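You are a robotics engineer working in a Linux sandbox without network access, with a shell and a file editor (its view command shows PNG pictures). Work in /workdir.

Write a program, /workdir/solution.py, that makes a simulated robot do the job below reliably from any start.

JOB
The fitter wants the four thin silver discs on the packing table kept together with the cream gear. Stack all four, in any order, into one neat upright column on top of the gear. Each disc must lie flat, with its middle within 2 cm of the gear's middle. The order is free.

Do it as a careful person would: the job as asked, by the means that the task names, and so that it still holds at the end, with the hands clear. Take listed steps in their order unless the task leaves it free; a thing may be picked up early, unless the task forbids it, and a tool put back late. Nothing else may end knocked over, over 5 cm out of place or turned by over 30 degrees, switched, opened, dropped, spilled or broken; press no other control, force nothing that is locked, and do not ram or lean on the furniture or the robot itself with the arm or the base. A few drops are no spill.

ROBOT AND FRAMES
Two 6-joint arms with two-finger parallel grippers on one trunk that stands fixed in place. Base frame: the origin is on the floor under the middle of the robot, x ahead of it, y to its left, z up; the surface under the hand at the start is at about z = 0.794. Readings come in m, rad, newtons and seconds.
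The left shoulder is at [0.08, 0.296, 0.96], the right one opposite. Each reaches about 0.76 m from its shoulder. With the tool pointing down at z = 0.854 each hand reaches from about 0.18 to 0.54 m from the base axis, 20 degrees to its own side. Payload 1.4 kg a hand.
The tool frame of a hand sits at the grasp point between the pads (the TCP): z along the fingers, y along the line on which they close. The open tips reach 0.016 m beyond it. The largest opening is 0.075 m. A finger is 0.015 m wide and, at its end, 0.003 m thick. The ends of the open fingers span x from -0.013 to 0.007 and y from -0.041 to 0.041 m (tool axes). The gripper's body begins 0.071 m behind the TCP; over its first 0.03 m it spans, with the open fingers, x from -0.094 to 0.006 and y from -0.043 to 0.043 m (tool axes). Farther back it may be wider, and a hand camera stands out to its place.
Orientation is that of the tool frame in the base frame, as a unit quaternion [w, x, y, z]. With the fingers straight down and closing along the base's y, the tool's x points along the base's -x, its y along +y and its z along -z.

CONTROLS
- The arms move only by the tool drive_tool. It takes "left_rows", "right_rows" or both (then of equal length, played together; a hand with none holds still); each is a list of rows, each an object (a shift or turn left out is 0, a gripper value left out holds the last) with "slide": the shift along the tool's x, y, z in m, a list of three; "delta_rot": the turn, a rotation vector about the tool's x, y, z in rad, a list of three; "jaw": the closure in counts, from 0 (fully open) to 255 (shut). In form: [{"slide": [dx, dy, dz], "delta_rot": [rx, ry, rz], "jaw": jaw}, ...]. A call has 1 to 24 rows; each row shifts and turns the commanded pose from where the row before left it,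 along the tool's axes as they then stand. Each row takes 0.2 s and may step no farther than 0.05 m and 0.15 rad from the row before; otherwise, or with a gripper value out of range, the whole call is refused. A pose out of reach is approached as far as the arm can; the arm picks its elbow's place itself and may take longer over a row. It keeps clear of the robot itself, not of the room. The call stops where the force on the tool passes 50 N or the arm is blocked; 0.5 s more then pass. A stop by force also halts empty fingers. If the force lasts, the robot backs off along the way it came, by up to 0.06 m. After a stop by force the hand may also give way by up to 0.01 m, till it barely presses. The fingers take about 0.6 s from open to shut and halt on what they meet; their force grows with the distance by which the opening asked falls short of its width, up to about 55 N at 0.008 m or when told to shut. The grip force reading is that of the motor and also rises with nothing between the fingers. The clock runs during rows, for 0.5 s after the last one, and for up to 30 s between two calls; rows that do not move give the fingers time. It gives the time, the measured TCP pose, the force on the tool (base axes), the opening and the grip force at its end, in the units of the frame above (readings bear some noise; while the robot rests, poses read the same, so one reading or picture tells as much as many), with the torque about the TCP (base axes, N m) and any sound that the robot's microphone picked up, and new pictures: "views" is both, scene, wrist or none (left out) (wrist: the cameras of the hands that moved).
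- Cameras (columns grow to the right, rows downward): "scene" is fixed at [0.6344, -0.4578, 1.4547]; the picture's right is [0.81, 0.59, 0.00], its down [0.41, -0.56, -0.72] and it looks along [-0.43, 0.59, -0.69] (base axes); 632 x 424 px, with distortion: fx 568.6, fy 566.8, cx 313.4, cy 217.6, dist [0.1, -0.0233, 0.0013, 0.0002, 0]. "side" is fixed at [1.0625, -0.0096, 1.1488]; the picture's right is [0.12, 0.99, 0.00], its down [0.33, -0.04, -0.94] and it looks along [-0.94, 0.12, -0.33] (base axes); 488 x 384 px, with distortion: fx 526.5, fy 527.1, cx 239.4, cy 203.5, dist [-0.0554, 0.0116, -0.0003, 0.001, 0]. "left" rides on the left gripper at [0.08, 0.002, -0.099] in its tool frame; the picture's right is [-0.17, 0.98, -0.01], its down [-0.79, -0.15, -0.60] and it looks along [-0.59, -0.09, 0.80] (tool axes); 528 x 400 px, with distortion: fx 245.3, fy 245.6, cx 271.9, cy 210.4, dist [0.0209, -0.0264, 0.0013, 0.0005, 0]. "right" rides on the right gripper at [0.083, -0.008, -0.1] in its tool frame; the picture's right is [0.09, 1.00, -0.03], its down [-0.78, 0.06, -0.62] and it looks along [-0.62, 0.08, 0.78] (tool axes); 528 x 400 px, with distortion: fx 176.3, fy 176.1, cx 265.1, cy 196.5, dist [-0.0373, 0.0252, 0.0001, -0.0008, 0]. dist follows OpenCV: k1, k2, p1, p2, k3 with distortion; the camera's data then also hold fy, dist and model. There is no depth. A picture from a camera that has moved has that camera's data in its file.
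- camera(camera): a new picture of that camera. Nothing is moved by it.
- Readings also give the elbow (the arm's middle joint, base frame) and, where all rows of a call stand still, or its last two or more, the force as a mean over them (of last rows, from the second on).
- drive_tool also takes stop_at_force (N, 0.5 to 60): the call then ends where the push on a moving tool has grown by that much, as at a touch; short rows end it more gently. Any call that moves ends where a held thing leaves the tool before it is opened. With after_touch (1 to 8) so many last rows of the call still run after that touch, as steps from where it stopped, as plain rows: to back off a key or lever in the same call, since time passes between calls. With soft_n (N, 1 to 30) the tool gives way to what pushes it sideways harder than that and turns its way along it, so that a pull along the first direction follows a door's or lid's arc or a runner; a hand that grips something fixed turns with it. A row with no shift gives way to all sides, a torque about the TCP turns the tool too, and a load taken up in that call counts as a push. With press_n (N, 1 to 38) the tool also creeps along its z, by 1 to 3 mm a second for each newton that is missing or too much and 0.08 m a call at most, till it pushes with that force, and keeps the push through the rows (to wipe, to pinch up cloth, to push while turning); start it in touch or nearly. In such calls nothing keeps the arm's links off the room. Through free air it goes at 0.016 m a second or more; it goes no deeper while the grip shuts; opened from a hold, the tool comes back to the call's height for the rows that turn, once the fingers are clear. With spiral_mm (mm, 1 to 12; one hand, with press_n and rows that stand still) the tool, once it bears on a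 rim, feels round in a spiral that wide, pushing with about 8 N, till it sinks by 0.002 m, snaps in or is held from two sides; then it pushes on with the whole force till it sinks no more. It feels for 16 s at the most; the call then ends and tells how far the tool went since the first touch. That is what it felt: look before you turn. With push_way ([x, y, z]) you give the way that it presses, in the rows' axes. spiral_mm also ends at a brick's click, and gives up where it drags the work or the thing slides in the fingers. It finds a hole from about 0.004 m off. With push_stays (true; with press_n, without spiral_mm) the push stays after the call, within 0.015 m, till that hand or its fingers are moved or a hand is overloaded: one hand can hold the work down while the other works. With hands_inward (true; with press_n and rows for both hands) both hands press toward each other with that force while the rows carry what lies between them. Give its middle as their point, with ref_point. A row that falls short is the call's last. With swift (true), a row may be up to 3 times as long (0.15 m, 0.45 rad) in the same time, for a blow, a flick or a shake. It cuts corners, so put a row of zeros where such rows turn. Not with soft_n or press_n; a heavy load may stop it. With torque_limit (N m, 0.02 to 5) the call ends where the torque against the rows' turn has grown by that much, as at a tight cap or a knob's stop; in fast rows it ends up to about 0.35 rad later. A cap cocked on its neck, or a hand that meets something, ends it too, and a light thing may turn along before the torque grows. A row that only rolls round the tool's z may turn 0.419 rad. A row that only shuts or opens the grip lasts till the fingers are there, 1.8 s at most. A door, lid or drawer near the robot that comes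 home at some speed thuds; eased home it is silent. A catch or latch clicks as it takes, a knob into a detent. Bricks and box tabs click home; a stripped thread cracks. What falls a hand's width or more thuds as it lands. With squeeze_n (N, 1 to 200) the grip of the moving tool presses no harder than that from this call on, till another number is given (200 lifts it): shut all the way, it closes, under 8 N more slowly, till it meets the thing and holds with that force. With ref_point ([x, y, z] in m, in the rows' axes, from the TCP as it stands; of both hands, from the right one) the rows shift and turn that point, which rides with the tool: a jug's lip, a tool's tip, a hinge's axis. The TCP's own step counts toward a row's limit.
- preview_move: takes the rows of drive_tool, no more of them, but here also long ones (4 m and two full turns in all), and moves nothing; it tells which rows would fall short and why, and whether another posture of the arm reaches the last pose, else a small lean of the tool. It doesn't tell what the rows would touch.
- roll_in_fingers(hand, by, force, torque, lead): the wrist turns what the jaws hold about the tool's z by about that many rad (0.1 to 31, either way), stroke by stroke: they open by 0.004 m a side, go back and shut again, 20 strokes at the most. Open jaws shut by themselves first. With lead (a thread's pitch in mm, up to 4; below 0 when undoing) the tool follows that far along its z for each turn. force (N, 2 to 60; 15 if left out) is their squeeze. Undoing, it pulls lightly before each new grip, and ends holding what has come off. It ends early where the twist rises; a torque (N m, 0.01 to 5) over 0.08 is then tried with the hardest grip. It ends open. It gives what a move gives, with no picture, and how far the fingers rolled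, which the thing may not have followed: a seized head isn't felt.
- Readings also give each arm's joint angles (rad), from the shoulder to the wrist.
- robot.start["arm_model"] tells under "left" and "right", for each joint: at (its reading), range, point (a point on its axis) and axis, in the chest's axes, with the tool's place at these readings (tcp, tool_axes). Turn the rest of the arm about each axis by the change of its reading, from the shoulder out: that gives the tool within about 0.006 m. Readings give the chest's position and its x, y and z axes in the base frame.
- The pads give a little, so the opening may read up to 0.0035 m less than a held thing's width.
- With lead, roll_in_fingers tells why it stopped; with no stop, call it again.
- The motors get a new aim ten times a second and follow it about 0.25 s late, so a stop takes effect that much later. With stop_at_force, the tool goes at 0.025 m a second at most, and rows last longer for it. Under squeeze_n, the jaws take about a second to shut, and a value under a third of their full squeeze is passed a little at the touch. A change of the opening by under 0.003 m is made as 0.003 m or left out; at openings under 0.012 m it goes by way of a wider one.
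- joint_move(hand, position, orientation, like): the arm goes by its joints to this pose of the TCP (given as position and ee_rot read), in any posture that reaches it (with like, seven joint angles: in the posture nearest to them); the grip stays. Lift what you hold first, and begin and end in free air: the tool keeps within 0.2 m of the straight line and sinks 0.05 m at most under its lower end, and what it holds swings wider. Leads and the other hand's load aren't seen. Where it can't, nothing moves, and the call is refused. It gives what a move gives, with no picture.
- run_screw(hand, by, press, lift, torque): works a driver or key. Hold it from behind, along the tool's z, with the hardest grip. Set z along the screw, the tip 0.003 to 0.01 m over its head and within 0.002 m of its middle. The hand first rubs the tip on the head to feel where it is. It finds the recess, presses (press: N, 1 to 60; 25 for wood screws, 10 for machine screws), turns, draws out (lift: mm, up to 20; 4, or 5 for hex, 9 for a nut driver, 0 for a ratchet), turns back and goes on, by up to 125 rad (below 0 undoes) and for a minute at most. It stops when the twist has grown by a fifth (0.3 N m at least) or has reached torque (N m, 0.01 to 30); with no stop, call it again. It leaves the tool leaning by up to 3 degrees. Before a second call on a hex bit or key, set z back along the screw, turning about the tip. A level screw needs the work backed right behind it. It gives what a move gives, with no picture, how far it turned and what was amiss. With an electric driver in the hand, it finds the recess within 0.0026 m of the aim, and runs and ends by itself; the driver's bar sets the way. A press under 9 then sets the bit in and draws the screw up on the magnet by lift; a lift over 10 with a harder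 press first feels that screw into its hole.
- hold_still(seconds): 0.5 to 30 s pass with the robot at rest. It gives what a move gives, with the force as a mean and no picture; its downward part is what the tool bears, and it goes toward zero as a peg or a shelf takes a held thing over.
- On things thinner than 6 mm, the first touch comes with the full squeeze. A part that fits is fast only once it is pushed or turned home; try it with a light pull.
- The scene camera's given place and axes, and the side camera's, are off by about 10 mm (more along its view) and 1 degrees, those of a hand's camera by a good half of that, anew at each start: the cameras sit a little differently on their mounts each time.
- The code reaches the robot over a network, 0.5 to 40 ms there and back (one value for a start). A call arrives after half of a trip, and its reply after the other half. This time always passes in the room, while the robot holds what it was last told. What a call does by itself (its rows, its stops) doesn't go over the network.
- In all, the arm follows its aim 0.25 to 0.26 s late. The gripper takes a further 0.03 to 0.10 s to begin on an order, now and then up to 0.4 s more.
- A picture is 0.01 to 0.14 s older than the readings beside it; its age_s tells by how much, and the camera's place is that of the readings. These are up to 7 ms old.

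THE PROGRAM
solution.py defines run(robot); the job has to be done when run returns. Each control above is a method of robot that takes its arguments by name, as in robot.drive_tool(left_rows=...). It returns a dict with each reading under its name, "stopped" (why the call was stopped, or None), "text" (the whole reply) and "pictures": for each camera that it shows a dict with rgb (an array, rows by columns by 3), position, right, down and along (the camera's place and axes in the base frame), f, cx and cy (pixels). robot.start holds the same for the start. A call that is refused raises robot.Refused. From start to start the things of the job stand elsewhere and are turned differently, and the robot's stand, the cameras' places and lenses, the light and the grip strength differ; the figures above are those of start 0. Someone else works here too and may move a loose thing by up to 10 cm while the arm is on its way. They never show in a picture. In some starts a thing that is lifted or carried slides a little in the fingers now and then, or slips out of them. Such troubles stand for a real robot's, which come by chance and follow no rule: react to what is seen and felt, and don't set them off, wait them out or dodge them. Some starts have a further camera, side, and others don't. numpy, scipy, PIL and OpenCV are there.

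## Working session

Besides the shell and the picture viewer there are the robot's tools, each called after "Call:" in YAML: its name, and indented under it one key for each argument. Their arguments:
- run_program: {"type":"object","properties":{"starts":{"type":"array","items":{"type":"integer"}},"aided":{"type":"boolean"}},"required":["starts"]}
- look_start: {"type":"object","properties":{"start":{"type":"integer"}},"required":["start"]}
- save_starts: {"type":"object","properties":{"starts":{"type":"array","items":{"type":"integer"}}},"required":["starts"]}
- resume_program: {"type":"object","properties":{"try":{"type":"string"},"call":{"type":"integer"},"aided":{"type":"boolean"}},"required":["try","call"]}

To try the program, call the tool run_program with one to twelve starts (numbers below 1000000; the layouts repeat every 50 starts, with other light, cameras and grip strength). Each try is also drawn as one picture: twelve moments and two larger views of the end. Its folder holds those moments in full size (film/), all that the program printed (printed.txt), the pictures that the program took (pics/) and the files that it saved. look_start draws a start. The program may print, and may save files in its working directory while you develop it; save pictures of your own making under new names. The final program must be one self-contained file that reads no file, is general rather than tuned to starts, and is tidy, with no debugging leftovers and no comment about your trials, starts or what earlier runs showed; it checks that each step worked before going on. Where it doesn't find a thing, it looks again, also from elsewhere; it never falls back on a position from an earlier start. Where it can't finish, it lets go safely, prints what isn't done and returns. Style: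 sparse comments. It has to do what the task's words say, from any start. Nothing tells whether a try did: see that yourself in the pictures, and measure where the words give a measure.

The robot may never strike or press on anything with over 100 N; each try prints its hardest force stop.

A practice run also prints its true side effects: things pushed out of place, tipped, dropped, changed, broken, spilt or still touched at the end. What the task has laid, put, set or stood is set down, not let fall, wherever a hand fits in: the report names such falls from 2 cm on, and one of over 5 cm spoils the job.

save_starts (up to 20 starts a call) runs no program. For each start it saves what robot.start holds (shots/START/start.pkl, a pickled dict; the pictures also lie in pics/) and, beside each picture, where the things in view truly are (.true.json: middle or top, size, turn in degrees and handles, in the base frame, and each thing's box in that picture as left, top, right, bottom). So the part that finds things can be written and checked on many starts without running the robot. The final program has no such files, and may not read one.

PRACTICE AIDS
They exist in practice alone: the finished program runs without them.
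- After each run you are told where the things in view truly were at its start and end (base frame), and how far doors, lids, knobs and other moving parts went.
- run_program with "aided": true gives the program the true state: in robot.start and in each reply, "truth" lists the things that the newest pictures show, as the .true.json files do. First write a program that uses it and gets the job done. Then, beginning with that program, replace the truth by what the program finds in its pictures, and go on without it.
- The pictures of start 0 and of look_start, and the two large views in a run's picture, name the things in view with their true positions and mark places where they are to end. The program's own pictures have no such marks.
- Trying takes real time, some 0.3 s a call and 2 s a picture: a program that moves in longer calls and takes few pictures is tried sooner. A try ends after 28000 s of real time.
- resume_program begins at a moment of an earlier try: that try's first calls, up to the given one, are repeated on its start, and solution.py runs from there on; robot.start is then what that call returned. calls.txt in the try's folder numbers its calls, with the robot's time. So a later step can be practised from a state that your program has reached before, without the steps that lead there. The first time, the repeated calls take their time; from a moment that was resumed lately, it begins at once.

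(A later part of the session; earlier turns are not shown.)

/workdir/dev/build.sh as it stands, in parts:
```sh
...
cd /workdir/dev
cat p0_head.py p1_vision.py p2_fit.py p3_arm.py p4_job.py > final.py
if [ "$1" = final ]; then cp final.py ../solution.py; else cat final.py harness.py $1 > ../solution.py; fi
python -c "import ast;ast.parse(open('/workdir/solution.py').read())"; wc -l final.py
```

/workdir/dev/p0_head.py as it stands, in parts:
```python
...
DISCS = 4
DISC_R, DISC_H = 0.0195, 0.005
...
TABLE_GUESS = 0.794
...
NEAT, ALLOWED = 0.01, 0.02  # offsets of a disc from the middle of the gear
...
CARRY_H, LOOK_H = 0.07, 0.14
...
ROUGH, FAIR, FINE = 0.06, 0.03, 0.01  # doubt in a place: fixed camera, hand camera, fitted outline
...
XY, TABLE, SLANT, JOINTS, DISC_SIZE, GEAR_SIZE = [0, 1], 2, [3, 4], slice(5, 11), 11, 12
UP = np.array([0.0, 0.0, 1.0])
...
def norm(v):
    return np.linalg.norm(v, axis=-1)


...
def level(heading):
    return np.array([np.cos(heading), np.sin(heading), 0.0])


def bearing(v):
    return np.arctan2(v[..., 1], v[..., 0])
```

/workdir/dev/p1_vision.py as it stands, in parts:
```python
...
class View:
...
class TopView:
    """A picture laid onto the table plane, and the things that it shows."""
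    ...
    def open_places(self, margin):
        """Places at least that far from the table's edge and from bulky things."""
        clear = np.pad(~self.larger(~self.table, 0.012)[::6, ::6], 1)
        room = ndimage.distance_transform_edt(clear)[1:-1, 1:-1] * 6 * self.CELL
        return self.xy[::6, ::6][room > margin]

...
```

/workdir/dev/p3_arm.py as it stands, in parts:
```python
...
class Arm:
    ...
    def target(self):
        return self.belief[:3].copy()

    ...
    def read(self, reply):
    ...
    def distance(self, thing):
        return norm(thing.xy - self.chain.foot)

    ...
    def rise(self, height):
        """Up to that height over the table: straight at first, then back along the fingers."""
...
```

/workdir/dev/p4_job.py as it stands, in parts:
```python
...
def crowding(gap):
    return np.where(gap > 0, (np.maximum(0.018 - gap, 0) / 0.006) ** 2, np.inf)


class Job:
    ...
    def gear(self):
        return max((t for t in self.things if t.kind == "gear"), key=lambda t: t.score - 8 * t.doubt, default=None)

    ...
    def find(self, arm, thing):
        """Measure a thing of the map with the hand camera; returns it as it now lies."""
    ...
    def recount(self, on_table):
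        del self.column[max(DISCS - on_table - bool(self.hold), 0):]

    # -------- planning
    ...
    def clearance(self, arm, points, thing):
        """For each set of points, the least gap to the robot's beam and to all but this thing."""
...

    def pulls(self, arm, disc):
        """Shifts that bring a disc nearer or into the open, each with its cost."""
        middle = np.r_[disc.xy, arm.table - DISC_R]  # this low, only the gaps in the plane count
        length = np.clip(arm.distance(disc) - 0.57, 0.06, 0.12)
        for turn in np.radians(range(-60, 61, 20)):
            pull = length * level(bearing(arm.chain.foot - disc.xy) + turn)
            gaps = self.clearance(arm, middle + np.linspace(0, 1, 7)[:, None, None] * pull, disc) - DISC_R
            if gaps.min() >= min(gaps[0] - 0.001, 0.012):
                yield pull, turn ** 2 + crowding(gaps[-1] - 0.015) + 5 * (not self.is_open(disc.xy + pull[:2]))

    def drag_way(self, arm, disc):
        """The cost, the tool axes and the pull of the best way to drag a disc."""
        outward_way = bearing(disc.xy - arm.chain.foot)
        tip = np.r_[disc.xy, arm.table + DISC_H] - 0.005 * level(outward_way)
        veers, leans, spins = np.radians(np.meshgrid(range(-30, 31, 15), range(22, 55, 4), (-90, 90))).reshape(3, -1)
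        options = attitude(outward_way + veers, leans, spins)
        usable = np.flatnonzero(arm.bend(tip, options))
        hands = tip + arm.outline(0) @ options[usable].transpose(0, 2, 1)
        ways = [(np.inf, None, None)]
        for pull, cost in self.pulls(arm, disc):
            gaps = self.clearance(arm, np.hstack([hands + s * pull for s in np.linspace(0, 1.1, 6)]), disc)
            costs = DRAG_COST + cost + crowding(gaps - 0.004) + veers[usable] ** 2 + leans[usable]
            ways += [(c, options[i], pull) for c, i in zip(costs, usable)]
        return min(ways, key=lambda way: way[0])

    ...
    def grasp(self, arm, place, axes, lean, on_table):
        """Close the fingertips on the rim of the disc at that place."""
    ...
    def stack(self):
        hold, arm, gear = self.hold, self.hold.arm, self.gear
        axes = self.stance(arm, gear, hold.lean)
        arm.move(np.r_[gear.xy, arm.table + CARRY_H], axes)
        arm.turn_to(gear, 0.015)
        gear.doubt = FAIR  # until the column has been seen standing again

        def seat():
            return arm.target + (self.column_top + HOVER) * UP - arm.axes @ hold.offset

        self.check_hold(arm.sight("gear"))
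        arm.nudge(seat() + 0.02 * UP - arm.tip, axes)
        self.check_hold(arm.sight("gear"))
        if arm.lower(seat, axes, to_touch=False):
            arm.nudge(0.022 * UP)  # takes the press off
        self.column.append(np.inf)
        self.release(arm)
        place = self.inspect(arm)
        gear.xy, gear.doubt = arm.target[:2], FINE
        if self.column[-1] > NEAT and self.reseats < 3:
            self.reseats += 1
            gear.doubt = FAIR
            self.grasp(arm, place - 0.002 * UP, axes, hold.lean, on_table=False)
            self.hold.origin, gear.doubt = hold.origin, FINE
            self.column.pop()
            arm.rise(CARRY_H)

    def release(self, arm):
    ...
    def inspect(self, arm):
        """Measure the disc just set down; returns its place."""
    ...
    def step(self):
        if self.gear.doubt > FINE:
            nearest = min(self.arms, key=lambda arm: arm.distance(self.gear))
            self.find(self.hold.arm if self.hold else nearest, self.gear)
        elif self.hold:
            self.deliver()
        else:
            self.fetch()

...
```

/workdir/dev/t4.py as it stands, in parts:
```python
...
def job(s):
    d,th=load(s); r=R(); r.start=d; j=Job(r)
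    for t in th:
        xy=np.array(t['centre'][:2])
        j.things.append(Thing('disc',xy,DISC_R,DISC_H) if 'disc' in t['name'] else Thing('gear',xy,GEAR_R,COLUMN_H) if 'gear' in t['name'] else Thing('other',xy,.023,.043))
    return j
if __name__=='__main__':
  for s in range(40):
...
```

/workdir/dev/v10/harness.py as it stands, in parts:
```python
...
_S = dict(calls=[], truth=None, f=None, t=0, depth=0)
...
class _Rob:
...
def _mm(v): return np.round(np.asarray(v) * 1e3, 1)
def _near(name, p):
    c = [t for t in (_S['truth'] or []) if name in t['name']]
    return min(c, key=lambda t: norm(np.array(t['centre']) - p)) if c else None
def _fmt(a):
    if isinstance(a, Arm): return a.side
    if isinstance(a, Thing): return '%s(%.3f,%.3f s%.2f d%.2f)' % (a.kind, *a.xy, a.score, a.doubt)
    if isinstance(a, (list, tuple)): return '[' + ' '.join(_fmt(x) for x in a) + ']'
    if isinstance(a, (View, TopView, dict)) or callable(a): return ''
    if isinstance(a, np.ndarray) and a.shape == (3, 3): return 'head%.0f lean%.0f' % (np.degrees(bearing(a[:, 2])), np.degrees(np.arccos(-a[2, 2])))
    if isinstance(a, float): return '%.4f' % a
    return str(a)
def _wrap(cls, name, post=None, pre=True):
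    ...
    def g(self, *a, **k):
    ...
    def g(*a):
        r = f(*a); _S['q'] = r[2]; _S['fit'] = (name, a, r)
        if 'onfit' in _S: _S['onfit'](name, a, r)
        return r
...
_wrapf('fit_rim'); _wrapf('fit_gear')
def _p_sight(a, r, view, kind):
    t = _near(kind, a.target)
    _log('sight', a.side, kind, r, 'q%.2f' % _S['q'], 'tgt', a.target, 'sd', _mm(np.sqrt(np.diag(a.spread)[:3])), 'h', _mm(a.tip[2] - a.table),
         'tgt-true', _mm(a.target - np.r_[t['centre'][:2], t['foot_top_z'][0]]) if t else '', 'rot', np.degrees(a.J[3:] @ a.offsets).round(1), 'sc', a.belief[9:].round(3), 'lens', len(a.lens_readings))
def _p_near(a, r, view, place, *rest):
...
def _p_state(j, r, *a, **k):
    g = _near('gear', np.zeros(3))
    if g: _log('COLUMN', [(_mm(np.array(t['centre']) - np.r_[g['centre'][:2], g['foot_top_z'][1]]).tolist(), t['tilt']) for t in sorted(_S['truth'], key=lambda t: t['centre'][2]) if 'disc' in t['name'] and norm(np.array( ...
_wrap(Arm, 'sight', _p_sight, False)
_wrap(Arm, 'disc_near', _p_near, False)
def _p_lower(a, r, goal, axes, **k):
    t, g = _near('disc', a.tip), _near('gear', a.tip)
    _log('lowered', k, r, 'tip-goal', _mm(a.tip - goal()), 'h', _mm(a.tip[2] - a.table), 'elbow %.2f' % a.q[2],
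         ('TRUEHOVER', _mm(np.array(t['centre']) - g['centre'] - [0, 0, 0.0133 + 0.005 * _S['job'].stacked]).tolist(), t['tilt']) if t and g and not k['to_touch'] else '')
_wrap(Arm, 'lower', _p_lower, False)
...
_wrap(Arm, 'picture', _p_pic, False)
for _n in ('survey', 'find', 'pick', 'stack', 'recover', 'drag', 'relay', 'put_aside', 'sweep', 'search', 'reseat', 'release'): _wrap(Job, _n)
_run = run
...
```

```bash
cd /workdir/dev; cat > ed.py <<'E'
def edit(f,*pairs):
    s=open(f).read()
    for a,b in pairs:
        assert s.count(a)==1,(f,s.count(a),a)
        s=s.replace(a,b)
    open(f,'w').write(s)
def between(f,a,b,new):
    s=open(f).read(); i=s.index(a); j=s.index(b,i) if b else len(s); open(f,'w').write(s[:i]+new+s[j:])
E
python - <<'E'
from ed import *
edit('p4_job.py',
('''        del self.column[max(DISCS - on_table - bool(self.hold), 0):]
''','''        """Discs that are seen elsewhere are not in the column."""
        while self.column and len(self.column) + on_table + bool(self.hold) > DISCS:
            self.column.remove(max(self.column))
'''),
('''        gear.xy, gear.doubt = arm.target[:2], FINE
        if self.column[-1] > NEAT and self.reseats < 3:
            self.reseats += 1
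            gear.doubt = FAIR
            self.grasp(arm, place - 0.002 * UP, axes, hold.lean, on_table=False)
            self.hold.origin, gear.doubt = hold.origin, FINE
            self.column.pop()
            arm.rise(CARRY_H)
''','''        gear.xy = arm.target[:2]
        if self.column[-1] > NEAT and self.reseats < 3:
            self.reseats += 1
            self.grasp(arm, place - 0.002 * UP, axes, hold.lean, on_table=False)
            self.hold.origin = hold.origin
            self.column.pop()
            arm.rise(CARRY_H)
        if len(self.column) < DISCS:
            gear.doubt = FINE
'''),
('''        gear.doubt = FAIR  # until the column has been seen standing again
''','''        gear.doubt = FAIR  # a setback, or the last disc, calls for a new look from above
'''),
('''            nearest = min(self.arms, key=lambda arm: arm.distance(self.gear))
            self.find(self.hold.arm if self.hold else nearest, self.gear)
''','''            arm = self.hold.arm if self.hold else min(self.arms, key=lambda a: a.distance(self.gear) + 0.1 * a.parked)
            self.find(arm, self.gear)
            if self.column[-1:] == [np.inf] and not self.hold:
                self.inspect(arm)
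'''))
between('p4_job.py','    def pulls(','    def drag_way','''    def pulls(self, arm, disc):
        """Shifts that bring a disc nearer or into the open, each with its cost."""
        middle = np.r_[disc.xy, arm.table - DISC_R]  # this low, only the gaps in the plane count
        length = np.clip(arm.distance(disc) - 0.57, 0.06, 0.12)
        far = arm.distance(disc) > 0.6
        for turn in np.radians(range(-40, 41, 20) if far else range(-100, 101, 20)):
            pull = length * level(bearing(arm.chain.foot - disc.xy) + turn)
            gaps = self.clearance(arm, middle + np.linspace(0, 1, 7)[:, None, None] * pull, disc) - DISC_R
            is_open = self.is_open(disc.xy + pull[:2])
            if gaps.min() >= min(gaps[0] - 0.001, 0.012) and (is_open or far):
                yield pull, turn ** 2 + crowding(gaps[-1] - 0.015) + 3 * (not is_open)

''')
edit('harness.py',
("def _p_sight(a, r, view, kind):\n","def _p_sight(a, r, x, P, q):\n    kind = 'disc' if _S['fit'][0] == 'fit_rim' else 'gear'\n"),
("'q%.2f' % _S['q'], 'tgt'","'q%.2f' % q, 'tgt'"),
("a.J[3:] @ a.offsets).round(1), 'sc', a.belief[9:].round(3), 'lens', len(a.lens_readings))","a.J[3:] @ a.belief[JOINTS]).round(1), 'sc', a.belief[11:].round(3), 'lens', len(a.lens_readings), 'SLANT %.0f true %s' % (np.degrees(norm(a.belief[SLANT])), t and t['tilt']) if norm(a.belief[SLANT]) > .02 or (t and t['tilt']) else '')"),
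("_wrap(Arm, 'sight', _p_sight, False)","_wrap(Arm, 'accept', _p_sight, False)"),
("t, g = _near('disc', a.tip), _near('gear', a.tip)","t, g = _near('disc', a.tip + .05 * UP), _near('gear', a.tip)"),
("_S['job'].stacked","len(_S['job'].column)"),
("'relay', 'put_aside', 'sweep', 'search', 'reseat', 'release'","'put_aside', 'set_down', 'search', 'grasp', 'withdraw'"),
("'gear', g['centre'], '->', _fmt(r))","'gear', g['centre'], '->', _mm(j.column))"))
edit('t4.py',("    return j\n","    j.open_places=TopView(View(d['pictures']['scene']),(0.38,0),(0.56,1.12),TABLE_GUESS).open_places(.08)\n    return j\n"),
("    for t in th:\n","    for t in th:\n        if 'yarn' in t['name']: continue\n"))
E
sed -i "s/'other'/'ring'/g" t1.py ev3.py ev5.py; ./build.sh; python t4.py; python t1.py | grep -v "side fp\|miss ring.*0.8[345]" | cut -c1-200 | tail -32
```

```text
1133 final.py
0 l16:1.3 l16:1.4 l16:1.4 l32:3.2 t0.4 | 1 l32:3.1 l32:3.2 l32:3.3 rDRAG:7.1 t0.4
2 l32:3.0 r16:1.2 lDRAG:5.9 r16:1.4 t0.5 | 3 r36:3.5 r36:3.6 r40:4.2 r40:4.3 t0.4
4 l24:2.1 r28:2.7 l24:2.2 r44:5.1 t0.4 | 5 r12:1.2 r12:1.1 r44:5.5 r36:4.0 t0.7
6 r24:2.1 r12:1.0 r28:2.6 r24:2.3 t0.4 | 7 l36:3.6 r16:1.4 l36:3.6 r16:1.5 t0.4
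8 r24:2.1 r24:2.3 rDRAG:6.3 r40:4.5 t0.4 | 9 l28:2.5 l36:4.2 l40:4.3 l32:3.4 t0.4
10 r20:1.9 r16:1.4 r36:4.0 r16:1.7 t0.4 | 11 l20:1.5 l28:2.7 l36:3.6 l36:3.7 t0.4
12 r20:1.8 r16:1.4 r28:2.7 r28:2.5 t0.4 | 13 l12:1.1 l12:1.2 l12:1.2 r36:3.6 t0.4
14 l12:1.0 l36:3.8 l28:2.7 l36:3.5 t0.4 | 15 l28:2.5 r12:4.9 l28:2.6 l40:4.6 t0.4
16 l28:2.6 l28:2.8 l28:2.8 r32:3.5 t0.4 | 17 l20:1.8 r20:1.9 l24:2.3 r20:2.0 t0.4
18 r16:1.3 r16:1.2 lDRAG:5.8 r24:2.5 t0.5 | 19 r12:1.3 r12:1.2 r32:3.5 r12:1.3 t0.4
20 r12:1.3 r12:1.1 l32:3.2 r32:3.2 t0.4 | 21 l12:1.0 r16:1.3 l20:1.8 r16:1.3 t0.4
22 r16:1.6 r16:1.5 rDRAG:6.3 r20:1.7 t0.5 | 23 l16:1.5 r12:1.1 l20:2.0 r28:2.8 t0.4
24 l12:1.0 l16:1.4 l12:1.2 l40:4.2 t0.4 | 25 l12:1.1 r12:1.1 l12:1.1 r32:3.2 t0.4
26 l20:1.8 l20:1.7 l28:2.6 l36:3.6 t0.4 | 27 r16:1.6 r16:1.5 l32:3.3 r36:3.8 t0.4
28 r12:1.1 r12:1.0 r40:4.3 r40:4.7 t0.4 | 29 l16:1.4 r16:1.4 l16:1.5 r20:1.7 t0.4
30 r24:2.1 r12:0.9 r24:2.0 r12:0.9 t0.4 | 31 r40:4.6 r12:1.1 r36:3.6 rDRAG:5.6 t0.5
32 r12:1.2 r12:1.2 r36:3.9 r16:1.5 t0.4 | 33 l12:1.0 r20:1.5 l20:2.0 r20:1.6 t0.4
34 l12:1.1 r12:1.0 l12:1.1 r12:1.1 t0.4 | 35 l36:4.1 l36:4.1 l36:4.2 r40:4.9 t0.4
36 l12:1.0 l12:1.1 l12:1.0 lDRAG:5.5 t0.5 | 37 l32:2.9 r20:1.6 l32:3.0 r20:1.8 t0.4
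38 l16:1.3 r12:1.1 l36:3.6 r28:2.5 t0.4 | 39 r12:0.9 r12:0.9 r12:1.1 r12:0.9 t0.4
5 scene fp [('disc', [0.33, -0.25], 0.36), ('disc', [0.22, -0.04], 0.35)]
6 scene fp [('disc', [-0.15, -0.91], 0.32), ('disc', [-0.11, 0.17], 0.31), ('disc', [0.03, 0.12], 0.3)]
9 scene fp [('gear', [-0.17, 1.06], 0.43)]
10 side miss disc [0.521, -0.107, 0.792] [324, 240, 348, 253]
11 side miss disc [0.589, 0.08, 0.793] [120, 270, 149, 286]
16 scene miss ring [0.61, 0.056, 0.803] [326, 417, 359, 451]
16 side miss disc [0.36, 0.154, 0.798] [276, 285, 302, 302]
23 side miss disc [0.549, 0.144, 0.796] [372, 237, 396, 246]
24 side miss disc [0.35, 0.216, 0.802] [292, 230, 317, 241]
31 side miss disc [0.65, -0.548, 0.784] [65, 226, 80, 233]
36 scene fp [('gear', [0.61, 1.1], 0.43), ('disc', [0.78, 1.09], 0.39)]
0.6407036781311035
('scene', 'disc') 160 [0.39 0.44 0.54] [0.02  0.046 0.053]
('scene', 'gear') 40 [1. 1. 1.] [0.022 0.041 0.044]
('scene', 'ring') 33 [0.39 0.44 0.67] [0.018 0.036 0.039]
('side', 'disc') 154 [0.41 0.45 0.53] [0.017 0.046 0.071]
('side', 'gear') 40 [0.81 0.89 0.99] [0.016 0.039 0.058]
('side', 'ring') 34 [0.4  0.59 0.76] [0.018 0.044 0.057]
```

```bash
cd /workdir/dev && cat build.sh && wc -l p*.py harness.py && cat p0_head.py p1_vision.py
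```

```text
#!/bin/bash
cd /workdir/dev
cat p0_head.py p1_vision.py p2_fit.py p3_arm.py p4_job.py > final.py
if [ "$1" = final ]; then cp final.py ../solution.py; else cat final.py harness.py $1 > ../solution.py; fi
python -c "import ast;ast.parse(open('/workdir/solution.py').read())"; wc -l final.py
   72 p0_head.py
  148 p1_vision.py
  135 p2_fit.py
  324 p3_arm.py
  454 p4_job.py
   21 plot.py
   92 harness.py
 1246 total
"""Stack the four thin silver discs into one column on the cream gear."""
from contextlib import suppress
from dataclasses import dataclass

import cv2
import numpy as np
from scipy import ndimage
from scipy.spatial.transform import Rotation

DISCS = 4
DISC_R, DISC_H = 0.0195, 0.005
GEAR_R, WHEEL_H, GEAR_H = 0.0295, 0.014, 0.022
COLUMN_H = GEAR_H + DISCS * DISC_H
TABLE_GUESS = 0.794
BEAM = np.array([0.16, 0.45, 0.86])  # outer corner of the beam that carries the arms

TIP = np.array([0.006, 0.0, 0.016])  # midway between the fingers' leading corners, tool frame
OPEN, STRADDLE = 0.075, 0.056
SQUEEZE = 25
HOVER = 0.002  # keeps the opening fingertips off the disc below
NEAT, ALLOWED = 0.01, 0.02  # offsets of a disc from the middle of the gear
GOOD_FIT, LIKELY = 0.5, 0.42
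CARRY_H, LOOK_H = 0.07, 0.14
LEANS = np.radians(np.arange(12, 45, 4))
RELAY_COST, DRAG_COST = 3.0, 4.5
ROUGH, FAIR, FINE = 0.06, 0.03, 0.01  # doubt in a place: fixed camera, hand camera, fitted outline
VEERS = np.radians(np.arange(-80, 81, 10))

# An arm's belief: a sighted thing's place and slant, the joints' offsets, the errors of two sizes.
XY, TABLE, SLANT, JOINTS, DISC_SIZE, GEAR_SIZE = [0, 1], 2, [3, 4], slice(5, 11), 11, 12

UP = np.array([0.0, 0.0, 1.0])
ANGLES = np.linspace(0, 2 * np.pi, 72, endpoint=False)
CIRCLE = np.c_[np.cos(ANGLES), np.sin(ANGLES), 0 * ANGLES]
RIM = DISC_R * CIRCLE + DISC_H * UP
HOLE = 0.0034 * CIRCLE[::3] + 0.002 * UP


class Setback(Exception):
    """A step did not work; the job goes on after a fresh look."""


def norm(v):
    return np.linalg.norm(v, axis=-1)


def unit(v):
    return v / (norm(v)[..., None] + 1e-12)


def rot(v):
    return Rotation.from_rotvec(v).as_matrix()


def rotvec(R):
    return Rotation.from_matrix(R).as_rotvec()


def attitude(heading, lean, spin=0.0):
    """Tool axes with the fingers leaning from straight down toward the heading."""
    angles = np.stack(np.broadcast_arrays(heading, np.pi - lean, spin), -1)
    return Rotation.from_euler("ZYZ", angles).as_matrix()


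def level(heading):
    return np.array([np.cos(heading), np.sin(heading), 0.0])


def bearing(v):
    return np.arctan2(v[..., 1], v[..., 0])


# ---------------------------------------------------------------- pictures

@dataclass(eq=False)
class Thing:
    kind: str
    xy: np.ndarray
    radius: float
    height: float
    score: float = 1.0
    doubt: float = 0.0


class View:
    def __init__(self, picture):
        self.rgb = picture["rgb"].astype(np.float32)
        self.focal = np.array([picture["f"], picture.get("fy", picture["f"])])
        self.centre = np.array([picture["cx"], picture["cy"]])
        self.dist = np.array(picture.get("dist", np.zeros(5)), float)
        self.position = np.array(picture["position"], float)
        axes = np.c_[picture["right"], picture["down"], picture["along"]]
        self.axes = Rotation.from_matrix(axes).as_matrix()
        self.free = np.zeros(self.rgb.shape[:2], np.float32)
        self.free[2:-2, 2:-2] = 1

    def project(self, points):
        c = (np.asarray(points) - self.position) @ self.axes
        z = np.maximum(c[..., 2], 1e-3)
        x, y = c[..., 0] / z, c[..., 1] / z
        k1, k2, p1, p2, k3 = self.dist
        r = np.minimum(x * x + y * y, 2.5)
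        k = 1 + r * (k1 + r * (k2 + r * k3)) + np.clip(2 * (p1 * y + p2 * x), -0.02, 0.02)
        return np.stack([x * k + p2 * r, y * k + p1 * r], -1) * self.focal + self.centre


def sample(image, uv, mode=cv2.INTER_LINEAR):
    grid = np.clip(uv, -9, 9999).astype(np.float32).reshape(-1, uv.shape[-2], 2)
    values = cv2.remap(image, grid, None, mode, borderMode=cv2.BORDER_REPLICATE)
    return values.reshape(uv.shape[:-1] + image.shape[2:])


def blur(image, sigma):
    return cv2.GaussianBlur(image.astype(np.float32), (0, 0), sigma)


def tint(rgb):
    """Log brightness, redness and yellowness."""
    r, g, b = np.moveaxis(np.log(np.maximum(rgb, 0) + 6), -1, 0)
    return np.stack([(r + g + b) / 3, r - g, (r + g) / 2 - b], -1)


def table_tint(tints):
    bright = tints[tints[:, 0] >= np.percentile(tints[:, 0], 90) - 0.3]
    return np.median(bright, axis=0)


def peaks(score, least):
    return zip(*np.nonzero((score >= cv2.dilate(score, np.ones((21, 21)))) & (score > least)))


class TopView:
    """A picture laid onto the table plane, and the things that it shows."""
    CELL = 0.0015

    def __init__(self, view, middle, half, table_z):
        self.view, self.table_z = view, table_z
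        xs, ys = (np.arange(m - h, m + h, self.CELL) for m, h in zip(middle, half))
        self.xy = np.stack(np.meshgrid(xs, ys, indexing="ij"), -1).astype(np.float32)
        points = np.dstack([self.xy, np.full(self.xy.shape[:2], table_z)])
        uv = view.project(points)
        steep = unit(view.position - points)[..., 2] > 0.25
        self.seen = (sample(view.free, uv) > 0.99) & steep
        self.tint = tint(sample(blur(view.rgb, 0.6), uv))
        self.slope = np.gradient(blur(self.tint, 0.8), axis=(0, 1))
        self.table = np.zeros_like(self.seen)
        if self.seen.sum() > 1000:
            self.tint -= table_tint(self.tint[self.seen])
            smooth = blur(self.tint, 1.5)
            plain = self.seen & (smooth[..., 0] > -0.45) & (norm(smooth[..., 1:]) < 0.075)
            self.table = self.larger(plain, 0.012)

    def larger(self, mask, area):
        labels, _ = ndimage.label(mask)
        return mask & (np.bincount(labels.ravel())[labels] * self.CELL ** 2 > area)

    def open_places(self, margin):
        """Places at least that far from the table's edge and from bulky things."""
        clear = np.pad(~self.larger(~self.table, 0.012)[::6, ::6], 1)
        room = ndimage.distance_transform_edt(clear)[1:-1, 1:-1] * 6 * self.CELL
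        return self.xy[::6, ::6][room > margin]

    def ring(self, inner, outer):
        n = int(outer / self.CELL) + 1
        i, j = np.mgrid[-n:n + 1, -n:n + 1] * self.CELL
        band = (np.hypot(i, j) >= inner) & (np.hypot(i, j) <= outer)
        return band / band.sum(), np.arctan2(j, i)

    def mean(self, image, inner, outer):
        return cv2.filter2D(image.astype(np.float32), -1, self.ring(inner, outer)[0])

    def roundness(self, radius):
        gi, gj = self.slope
        power = (gi * gi + gj * gj).sum(-1) + 0.008 ** 2
        band, angle = self.ring(radius - 0.003, radius + 0.003)
        even = (gi * gi - gj * gj).sum(-1) / power * self.seen
        odd = 2 * (gi * gj).sum(-1) / power * self.seen
        return (cv2.filter2D(even, -1, band * np.cos(2 * angle))
                + cv2.filter2D(odd, -1, band * np.sin(2 * angle)))

    def place(self, cell, height):
        eye = self.view.position
        return self.xy[cell] + (eye[:2] - self.xy[cell]) * height / (eye[2] - self.table_z)

    def hits(self, cell, thing):
        """Whether the ray through this cell passes through the thing."""
        return any(norm(self.place(cell, h) - thing.xy) < 0.031 for h in np.linspace(0.005, thing.height, 4))

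    def share(self, mask, xy, radius):
        uv = (xy + radius * np.vstack([CIRCLE, CIRCLE / 2])[:, :2] - self.xy[0, 0]) / self.CELL
        return ndimage.map_coordinates(mask.astype(np.uint8), uv.T, order=0).mean()

    def things(self, known=()):
        light, red, yellow = np.moveaxis(blur(self.tint, 1.0), -1, 0)
        lit = self.seen & (light > -1.3)
        cream = lit & (yellow > 0.06) & (yellow < 0.6) & (np.abs(red - 0.02) < 0.13)
        blue = lit & (yellow < -0.08) & (red + yellow < -0.22)
        calm = self.table & (blur(norm(self.slope[0]) + norm(self.slope[1]), 2) < 0.06)
        bulky = self.larger(~self.table & ~cream & ~blue, 0.005)

        def table_round(inner, outer):
            return self.mean(calm, inner, outer) / np.maximum(self.mean(self.seen, inner, outer), 0.4)

        def best(kind, score, least, radius, height, seen_at, hiding=()):
            found = []
            for cell in sorted(peaks(score, least), key=lambda c: -score[c]):
                if not any(self.hits(cell, t) for t in (*hiding, *found)):
                    found.append(Thing(kind, self.place(cell, seen_at), radius, height, float(score[cell])))
            return found

        score = self.mean(cream, 0.015, GEAR_R) - self.mean(cream, 0.045, 0.06)
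        gears = best("gear", score * (table_round(0.045, 0.06) > 0.35), 0.35, GEAR_R, COLUMN_H, 0.009)
        score = blur(blue, 10) * (blur(blue, 6) > 0.5) * (table_round(0.035, 0.05) > 0.2)
        rings = best("ring", score, 0.1, 0.023, 0.043, 0.012)
        alone = np.clip((table_round(0.03, 0.044) - 0.2) / 0.45, 0, 1)
        plain = self.mean(0.5 * cream + blue + 1.25 * bulky, 0, DISC_R) < 0.25
        score = self.roundness(DISC_R) * alone * plain
        return gears + rings + best("disc", score, 0.3, DISC_R, DISC_H, DISC_H / 2, (*known, *gears, *rings))
```

```bash
cd /workdir/dev && cat p2_fit.py p3_arm.py
```

```text
# ---------------------------------------------------------------- fine measurement

def jacobian(f, x):
    return np.stack([(f(x + d) - f(x - d)) / 2e-4 for d in 1e-4 * np.eye(len(x))], -1)


def kalman(x, P, H, misfit, sigma):
    gain = np.linalg.solve(H @ P @ H.T + np.eye(len(H)) * sigma ** 2, H @ P).T
    return x + gain @ misfit, P - gain @ H @ P


def outward(outline):
    along = np.roll(outline, -1, 0) - np.roll(outline, 1, 0)
    normal = unit(np.c_[along[:, 1], -along[:, 0]])
    return normal * np.sign(((outline - outline.mean(0)) * normal).sum())


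def edge_strength(view, outline, reach):
    """Sharp edges along the outline's normals; soft shadows and reflections are left out."""
    offsets = np.arange(-reach, reach + 0.01, 0.25)
    uv = outline[:, None] + offsets[:, None] * outward(outline)[:, None]
    profile = ndimage.gaussian_filter(sample(view.rgb, uv, cv2.INTER_CUBIC), (0.6, 2, 0), mode=["wrap", "nearest", "nearest"])
    slope = np.gradient(profile, 0.25, axis=1)
    strength = norm(slope) - norm(ndimage.gaussian_filter1d(slope, 7, axis=1))
    return offsets, np.maximum(strength, 0) * sample(view.free, uv)


def fit_rim(view, project, x0, P0):
    """Fit a disc's rim, given a prior; returns the state, its covariance and the share of rim found."""
    rim, hole = project(x0, RIM), project(x0, HOLE)
    J, J_hole = (jacobian(lambda x: project(x, shape), x0) for shape in (RIM, HOLE))
    slope = np.stack(np.gradient(blur(view.rgb, 0.8) - blur(view.rgb, 2.5), axis=(1, 0)), -1).mean(2)
    slope *= view.free[..., None]

    def alignment(outline, J, shifts):
        local = sample(slope, outline + np.tensordot(shifts, J, (1, 2)))
        across, power = (local * outward(outline)).sum(-1) ** 2, (local ** 2).sum(-1)
        return ((2 * across - power) / (power + 2.0)).mean(1)

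    def refine(x):
        for window in (2.0, 1.5, 1.0, 0.8, 0.6, 0.6):
            outline, base = project(x, RIM), x
            H = np.einsum("ni,nij->nj", outward(outline), J)
            offsets, strength = edge_strength(view, outline, 7)
            pull = strength ** 2 * np.exp(-0.5 * (offsets / window) ** 2) + 1e-9
            miss, peak = pull @ offsets / pull.sum(1), np.sqrt(pull.max(1))
            for _ in range(2):
                weight = peak ** 2 / (peak ** 2 + 9) / (1 + ((miss - H @ (x - base)) / window) ** 2)
                x, P = kalman(x0, P0, H, miss + H @ (base - x0), 1.3 / np.sqrt(weight))
        quality = weight.sum() / max(sample(view.free, outline).sum(), 0.6 * len(outline))
        return x, P, quality - 0.004 * (x - x0) @ np.linalg.solve(P0, x - x0)

    values, vectors = np.linalg.eigh(P0)
    root = vectors * np.sqrt(np.maximum(values, 0))
    root = root @ np.linalg.svd(np.einsum("ni,nij->nj", outward(rim), J) @ root)[2][:5].T
    draws = 1.3 * np.random.default_rng(0).standard_normal((15000, 5))
    shifts = draws @ root.T
    merit = alignment(rim, J, shifts) + 0.4 * alignment(hole, J_hole, shifts) - 0.003 * norm(draws) ** 2
    fits = []
    for _ in range(8):
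        best = shifts[merit.argmax()]
        fits.append(refine(x0 + best))
        merit[norm(np.tensordot(shifts - best, J[::18], (1, 2))).max(1) < 1.5] = -np.inf
    return max(fits, key=lambda fit: fit[2] + 0.2 * alignment(hole, J_hole, [fit[0] - x0])[0])


def fit_gear(view, project, x0, P0):
    """Fit the gear's wheel to the outer bounds of its cream silhouette."""
    wheel = np.vstack([GEAR_R * CIRCLE, GEAR_R * CIRCLE + WHEEL_H * UP])
    around = project(x0, np.vstack([r * CIRCLE for r in (0.045, 0.055, 0.065)]))
    bare = sample(view.free, around) > 0.99
    if bare.sum() < 20:
        return x0, P0, 0.0
    outline = project(x0, wheel)
    spans = [np.arange(max(lo - 25, 0), min(hi + 25, size), 0.4)
             for lo, hi, size in zip(outline.min(0), outline.max(0), view.rgb.shape[1::-1])]
    uv = np.stack(np.meshgrid(*spans), -1)
    smooth = blur(view.rgb, 0.7)
    light, red, yellow = np.moveaxis(tint(sample(smooth, uv)) - table_tint(tint(sample(smooth, around))[bare]), -1, 0)
    usable = (sample(view.free, uv) > 0.5) & (np.abs(red - 0.02) < 0.15) & (light > -1.6)
    if (usable & (yellow > 0.09)).sum() < 500:
        return x0, P0, 0.0
    typical = np.percentile(yellow[usable & (yellow > 0.09)], 50)
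    labels, _ = ndimage.label(ndimage.binary_opening(usable & (yellow > 0.5 * typical), iterations=2))
    sizes = np.bincount(labels.ravel(), minlength=2)
    points = uv[(labels > 0) & (sizes[labels] > 0.2 * sizes[1:].max())]
    if len(points) < 500:
        return x0, P0, 0.0
    ways = CIRCLE[:, :2]
    bounds = (points @ ways.T).max(0)
    column = np.vstack([(DISC_R + 0.005) * CIRCLE + h * UP for h in (GEAR_H, COLUMN_H)])
    x = x0
    for window in (12, 6, 3, 2, 1.5, 1.5):
        free = view.free.copy()
        blank(free, project(x, column), 0)
        outline = project(x, wheel)
        outer = (outline @ ways.T).argmax(0)
        visible = sample(cv2.erode(free, np.ones((7, 7))), outline[outer])
        H = np.einsum("ni,nij->nj", ways, jacobian(lambda y: project(y, wheel[outer]), x))
        miss = bounds - (outline[outer] * ways).sum(1)
        weight = visible / (1 + (miss / window) ** 2) ** 2 + 1e-9
        x, P = kalman(x0, P0, H, miss + H @ (x - x0), 2.0 / np.sqrt(weight))
    return x, P, weight.sum() / max(visible.sum(), 30)


def blank(mask, uv, margin):
    hull = cv2.convexHull(np.clip(np.round(uv), -3000, 3000).astype(np.int32))
    cv2.fillConvexPoly(mask, hull, 0)
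    cv2.polylines(mask, [hull], True, 0, 1 + margin)


def lens_place(view, tip, axes, width):
    """The hand camera's place from the tip in tool axes, found from the two dark fingertips."""
    side, sight = axes[:, 1], tip - view.position
    ahead = unit(np.cross(side, sight))
    step = 2e-4
    a, b = np.arange(-0.022, 0.022, step), np.arange(-0.025, 0.02, step)
    lhs, rhs = np.zeros((3, 3)), np.zeros(3)
    for corner in (tip - side * (width / 2 + 0.002), tip + side * (width / 2 + 0.002)):
        grid = corner + a[None, :, None] * side + b[:, None, None] * ahead
        patch = sample(view.rgb.mean(2), view.project(grid), cv2.INTER_CUBIC)
        dark, bright = np.percentile(patch, [1, 70])
        labels, _ = ndimage.label(patch < (dark + bright) / 2)
        if bright < 2.2 * dark + 25 or not labels[0].any():
            return None
        rows, cols = np.nonzero(labels == np.bincount(labels[0])[1:].argmax() + 1)
        end = cols[rows > rows.max() - 0.002 / step]
        if rows.max() > len(b) - 5 or np.ptp(end) * step > 0.006:
            return None
        ray = unit(grid[rows.max(), round(end.mean())] - view.position)
        lhs += np.eye(3) - np.outer(ray, ray)
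        rhs += corner - ray * (ray @ corner)
    return (np.linalg.solve(lhs, rhs) - tip) @ axes


# ---------------------------------------------------------------- arms

class Chain:
    """Kinematics of one arm's tip, for many postures at once."""

    def __init__(self, start, side):
        model = start["arm_model"][side]
        origin, chest = np.array(start["chest position"]), np.array(start["chest axes"])
        self.joints = [i for i, (low, high) in enumerate(model["range"]) if high > low]
        self.at, limits, points, axes = (np.array(model[k])[self.joints] for k in ("at", "range", "point", "axis"))
        self.points, self.axes = origin + points @ chest, unit(axes @ chest)
        self.tool = Rotation.from_matrix((np.array(model["tool_axes"]) @ chest).T).as_matrix()
        self.tip = origin + np.array(model["tcp"]) @ chest + self.tool @ TIP
        self.foot = self.points[0, :2]
        self.low, self.high = limits[:, 0] + 0.2, limits[:, 1] - 0.2
        self.low[2] = 0.68  # keeps the elbow bent

    def forward(self, q):
        R, shift, points, axes = np.tile(np.eye(3), (len(q), 1, 1)), 0.0, [], []
        for point, axis, angle in zip(self.points, self.axes, (q - self.at).T):
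            points.append(R @ point + shift)
            axes.append(R @ axis)
            R = R @ rot(angle[:, None] * axis)
            shift = points[-1] - R @ point
        tip = R @ self.tip + shift
        J = np.stack([np.c_[np.cross(a, tip - p), a] for p, a in zip(points, axes)], -1)
        return tip, R @ self.tool, J

    def solve(self, tips, axes, offsets):
        """The elbow's bend at each pose (0 if out of reach), and the axes as they would read there."""
        axes = np.reshape(axes, (-1, 3, 3))
        tips = np.broadcast_to(tips, (len(axes), 3))
        q = np.tile([self.at[0], 0.7, 1.5, 0.6, np.pi / 2, 0.0], (len(axes), 1))
        q[:, 0] += (bearing(tips[:, :2] - self.foot) - bearing(self.points[3, :2] - self.foot)) * self.axes[0, 2]
        for _ in range(20):
            tip, R, J = self.forward(q)
            read = rot(-J[:, 3:] @ offsets) @ axes
            error = np.c_[tips - tip, rotvec(read @ R.transpose(0, 2, 1))]
            Jt = J.transpose(0, 2, 1)
            step = np.linalg.solve(Jt @ J + 1e-4 * np.eye(6), Jt @ error[..., None])[..., 0]
            q = np.clip(q + np.clip(step, -0.4, 0.4), self.low, self.high)
        return q[:, 2] * (norm(error) < 0.001), read


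def hand_parts(width):
    """Points that outline each finger and the gripper's body, from the tip in tool axes."""
    z = np.linspace(0.016, -0.06, 9)
    thick = np.interp(-z, [-0.016, 0.012, 0.055], [0.003, 0.007, 0.024])
    back = np.interp(-z, [-0.016, 0.06], [-0.008, -0.085])
    finger = np.array([[(x, width / 2 + y, zi) for x in np.linspace(0.007, b, 5) for y in (0, t)]
                       for zi, t, b in zip(z, thick, back)])
    slices = [np.vstack(finger[i:i + 2]) * [1, sign, 1] for i in range(len(z) - 1) for sign in (1, -1)]
    body = np.array([(x, y, zi) for x in np.linspace(0.007, -0.094, 5)
                     for y in np.linspace(-0.045, 0.045, 5) for zi in (-0.062, -0.1)])
    return [part - TIP for part in slices + [body]]


class Arm:
    """One arm. `tip` is as read; `axes` is corrected by the joint offsets learnt from its camera."""

    def __init__(self, robot, side):
        self.robot, self.side = robot, side
        self.chain = Chain(robot.start, side)
        self.belief = np.r_[0, 0, TABLE_GUESS, np.zeros(10)]
        joints = np.radians([1, 2.5, 2.5, 3.5, 2.5, 2.5])
        self.spread = np.diag(np.r_[[0.02] * 3, 0.001, 0.001, joints, 0.015, 0.015] ** 2)
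        self.q = None
        self.read(robot.start)
        self.aim_tip, self.aim_axes = self.tip, self.read_axes
        self.sag = np.zeros(3)
        self.parked = False
        view = View(robot.start["pictures"][side])
        self.lens = self.given_lens = (view.position - self.tip) @ self.read_axes
        self.lens_readings = []
        self.locate_lens(view)

    @property
    def axes(self):
        return rot(self.J[3:] @ self.belief[JOINTS]) @ self.read_axes

    @property
    def target(self):
        return self.belief[:3].copy()

    @property
    def table(self):
        return self.belief[TABLE]

    def read(self, reply):
        w, x, y, z = reply[f"{self.side}_ee_rot"]
        self.read_axes = Rotation.from_quat([x, y, z, w]).as_matrix()
        tip = np.array(reply[f"{self.side}_position"]) + self.read_axes @ TIP
        q = np.array(reply[f"{self.side}_joint angles"])[self.chain.joints]
        J = self.chain.forward(q[None])[2][0]
        if self.q is not None:
            F, drift = np.eye(len(self.belief)), np.zeros(len(self.belief))
            F[:3, JOINTS] = self.J[:3] - J[:3]
            drift[:3] = 0.004 ** 2 * norm(tip - self.tip)
            drift[JOINTS] = np.radians([0, 0.3, 0.3, 0.6, 0.3, 0.3]) ** 2 * norm(q - self.q)
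            self.belief, self.spread = F @ self.belief, F @ self.spread @ F.T + np.diag(drift)
        self.tip, self.q, self.J, self.width = tip, q, J, reply[f"{self.side}_width"]

    def distance(self, thing):
        return norm(thing.xy - self.chain.foot)

    def bend(self, tips, axes):
        return self.chain.solve(tips, axes, self.belief[JOINTS])[0]

    def as_read(self, tip, axes):
        return self.chain.solve(tip, axes, self.belief[JOINTS])[1][0]

    def outline(self, width):
        """Points on the hand and its camera, from the tip in tool axes."""
        camera = self.lens + 0.022 * unit(self.lens)
        housing = [camera + [0, y, 0] + 0.015 * CIRCLE[::9, [0, 2, 1]] for y in (-0.012, 0.012)]
        stalk = camera - np.outer([0.03, 0.06, 0.09], [1, 0, 0])
        return np.vstack([*hand_parts(width), *housing, stalk])

    # -------- moving

    def send(self, rows, **options):
        try:
            reply = self.robot.drive_tool(**{f"{self.side}_rows": rows}, **options)
        except self.robot.Refused as refusal:
            raise Setback(f"a move was refused: {refusal}") from refusal
        self.read(reply)
        trouble = reply["stopped"] or next((key for key in reply if "out of reach" in key), None)
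        if trouble:
            self.aim_tip, self.aim_axes = self.tip + self.sag, self.read_axes
            raise Setback(trouble)
        return reply

    def rows(self, tips, axes):
        rows, tip, R = [], self.aim_tip, self.aim_axes
        for next_tip, next_R in zip(tips, axes):
            slide = (next_tip - next_R @ TIP - tip + R @ TIP) @ R
            rows.append({"slide": slide.tolist(), "delta_rot": rotvec(R.T @ next_R).tolist()})
            tip, R = next_tip, next_R
        return rows

    def follow(self, tips, axes):
        """Command the tip through these poses, one row each."""
        self.parked = False
        for first in range(0, len(tips), 24):
            part = slice(first, first + 24)
            self.send(self.rows(tips[part], axes[part]))
            self.aim_tip, self.aim_axes = tips[part][-1], axes[part][-1]

    def may_descend(self, tip, axes):
        """Whether the robot itself leaves room to come down to this pose."""
        read = self.as_read(tip, axes)
        rows = self.rows([tip + 0.04 * UP, tip - 0.025 * UP], [read, read])
        reply = self.robot.preview_move(**{f"{self.side}_rows": rows})
        return not any("fall short" in key for key in reply)

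    def path(self, end, end_axes, stride):
        """Poses on a straight line to the end, bent outward where it would pass close to the foot."""
        s = np.linspace(0, 1, 400)
        tips = self.aim_tip + np.outer(s, end - self.aim_tip)
        away = tips[:, :2] - self.chain.foot
        reach = np.maximum(norm(away), min(0.35, *norm(away[[0, -1]])))
        tips[:, :2] = self.chain.foot + unit(away) * reach[:, None]
        swung = rot(np.outer(bearing(away) - bearing(away[0]), UP))
        axes = swung @ rot(np.outer(s, rotvec(swung[-1].T @ end_axes @ self.aim_axes.T))) @ self.aim_axes
        turns = norm(rotvec(axes[1:] @ axes[:-1].transpose(0, 2, 1)))
        rows = np.cumsum(np.maximum(norm(np.diff(tips, axis=0)) / stride, turns / 0.11))
        picks = 1 + np.searchsorted(rows, np.linspace(0, rows[-1], 2 + int(rows[-1]))[1:])
        return tips[[*picks, -1]], axes[[*picks, -1]]

    def move(self, tip, axes, stride=0.03, within=0.01):
        read = self.as_read(tip, axes)
        for _ in range(3):
            self.follow(*self.path(tip + self.sag, read, stride))
            self.sag = self.sag + 0.6 * (tip - self.tip)
            if norm(tip - self.tip) < within:
                return
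        if norm(tip - self.tip) > 0.02:
            self.sag = np.zeros(3)
            raise Setback("the hand did not get where it was sent")

    def nudge(self, shift, axes=None):
        turn = np.zeros(3) if axes is None else np.clip(0.5 * rotvec(axes @ self.axes.T), -0.03, 0.03)
        s = np.linspace(0, 1, 2 + int(norm(shift) / 0.012))[1:]
        self.follow(self.aim_tip + np.outer(s, shift), rot(np.outer(s, turn)) @ self.aim_axes)

    def rise(self, height):
        """Up to that height over the table: straight at first, then back along the fingers."""
        for stage, way in ((min(height, CARRY_H), UP), (height, self.axes[:, 2] / self.axes[2, 2])):
            for _ in range(6):
                gap = self.table + stage - self.tip[2]
                if gap < 0.004:
                    break
                self.nudge((gap + 0.006) * way)

    def lower(self, goal, axes, to_touch):
        """Come straight down to goal(), or on until something is touched; tells whether it was.

        The joints' friction hides a light touch from the force reading, so a touch is told by
        the tip no longer following its command.
        """
        stalled, lowest = -0.008, self.tip[2]
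        for tries in range(70):
            miss = goal() - self.tip
            if not to_touch and norm(miss) < max(0.002, 0.00012 * tries):
                return False
            if miss[2] > 0.03:
                break
            if to_touch:
                step = np.clip(-0.45 * (miss[2] + 0.002), 0.003, 0.015)
            else:
                step = np.clip(-0.5 * miss[2], -0.003, 0.015)
            if stalled < 0.005 and miss[2] < 0.002:
                self.nudge(np.r_[np.clip(0.5 * miss[:2], -0.01, 0.01), -step], axes)
            else:
                self.nudge(-step * UP)
            stalled += step
            if step < 0 or lowest - self.tip[2] > 0.0005 + 0.1 * max(stalled, 0):
                stalled, lowest = min(stalled, 0), self.tip[2]
            if stalled > 0.015:
                return True
        raise Setback("the hand did not come to rest where it should have")

    def grip(self, width):
        jaw = round(255 * (1 - width / OPEN))
        self.send([{"jaw": jaw}, {}, {}], squeeze_n=SQUEEZE)
        for _ in range(3):
            before = self.width
            if abs(before - width) < 0.002:
                return
            self.send([{}])
            if abs(self.width - before) < 0.0005:
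                return

    def holds_disc(self):
        return abs(self.width - 2 * DISC_R + 0.001) < 0.004

    # -------- seeing

    def locate_lens(self, view):
        """Keep the reading of the camera's place that agrees best with all the others."""
        if self.width > OPEN - 0.003 and len(self.lens_readings) < 7:
            lens = lens_place(view, self.tip, self.read_axes, self.width)
            if lens is not None and norm(lens - self.given_lens) < 0.025:
                self.lens_readings.append(lens)
                votes = np.vstack([self.given_lens, self.lens_readings])
                self.lens = min(self.lens_readings, key=lambda place: norm(votes - place).sum())

    def picture(self):
        """A view from the hand camera, placed by the present belief, with the fingers masked."""
        view = View(self.send([{}], views="wrist")["pictures"][self.side])
        self.locate_lens(view)
        view.position = self.tip + self.axes @ self.lens
        view.axes = self.axes @ self.read_axes.T @ view.axes
        view.tool = self.axes
        for part in hand_parts(self.width):
            blank(view.free, view.project(self.tip + part @ self.axes.T), 3)
        return view

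    def projector(self, view, size):
        """Maps a belief and a shape round the sighted thing to pixels."""
        def project(x, shape):
            shape = (shape * [1 + x[size], 1 + x[size], 1]) @ rot([*x[SLANT], 0]).T + 0.013 * norm(x[SLANT]) * UP
            local = (x[:3] + shape - self.tip) @ rot(self.J[3:] @ x[JOINTS])
            return view.project(self.tip + local @ self.read_axes @ view.tool.T)
        return project

    def expect(self, states, values, doubt):
        self.spread[states], self.spread[:, states] = 0, 0
        self.belief[states], self.spread[states, states] = values, doubt ** 2

    def loosen(self, states, doubt):
        states = np.arange(len(self.belief))[states]
        self.spread[states, states] += doubt ** 2

    def observe(self, H, misfit, sigma):
        self.belief, self.spread = kalman(self.belief, self.spread, H, misfit, sigma)

    def felt_table(self):
        self.observe(np.eye(len(self.belief))[[TABLE]], [self.tip[2] - self.table], 0.001)

    def turn_to(self, thing, doubt):
        self.expect(XY, thing.xy, doubt)
        self.expect(SLANT, 0, 0.001)

    def acquire(self, view, thing, slants):
        """Start to follow a thing that this view shows, lying at one of these slants."""
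        self.turn_to(thing, 0.05)
        H = jacobian(lambda x: self.projector(view, DISC_SIZE)(x, np.zeros(3)), self.belief)
        self.observe(H, np.zeros(2), 0.006 * view.focal[0] / norm(self.target - view.position))
        fits = []
        for slant in slants:
            self.expect(SLANT, slant, 0.001 + 0.5 * norm(slant))
            x, P, quality = self.fit(view, thing.kind)
            fits.append((x, P, quality - 0.15 * norm(slant)))
        return self.accept(*max(fits, key=lambda fit: fit[2]))

    def fit(self, view, kind):
        if kind == "disc":
            return fit_rim(view, self.projector(view, DISC_SIZE), self.belief, self.spread)
        self.expect(GEAR_SIZE, 0.02, 0.04)
        self.loosen(XY, 0.003)
        return fit_gear(view, self.projector(view, GEAR_SIZE), self.belief, self.spread)

    def accept(self, x, P, quality):
        if quality > GOOD_FIT:
            self.belief, self.spread = x, P
        return quality > GOOD_FIT

    def sight(self, kind):
        """Measure the followed thing in a new picture, which is returned."""
        view = self.picture()
        if not self.accept(*self.fit(view, kind)):
            raise Setback(f"the {kind} is no longer where it was")
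        return view

    def disc_near(self, view, place, doubt, slant_doubt):
        """Measure a disc off the table; returns its underside's middle, its slant and the fit."""
        x0, doubts = self.belief.copy(), np.full(len(self.belief), 1e-5)
        x0[:3], doubts[:3] = place, doubt
        x0[SLANT], doubts[SLANT] = 0, slant_doubt
        x, _, quality = fit_rim(view, self.projector(view, DISC_SIZE), x0, np.diag(doubts ** 2))
        return x[:3], norm(x[SLANT]), quality
```

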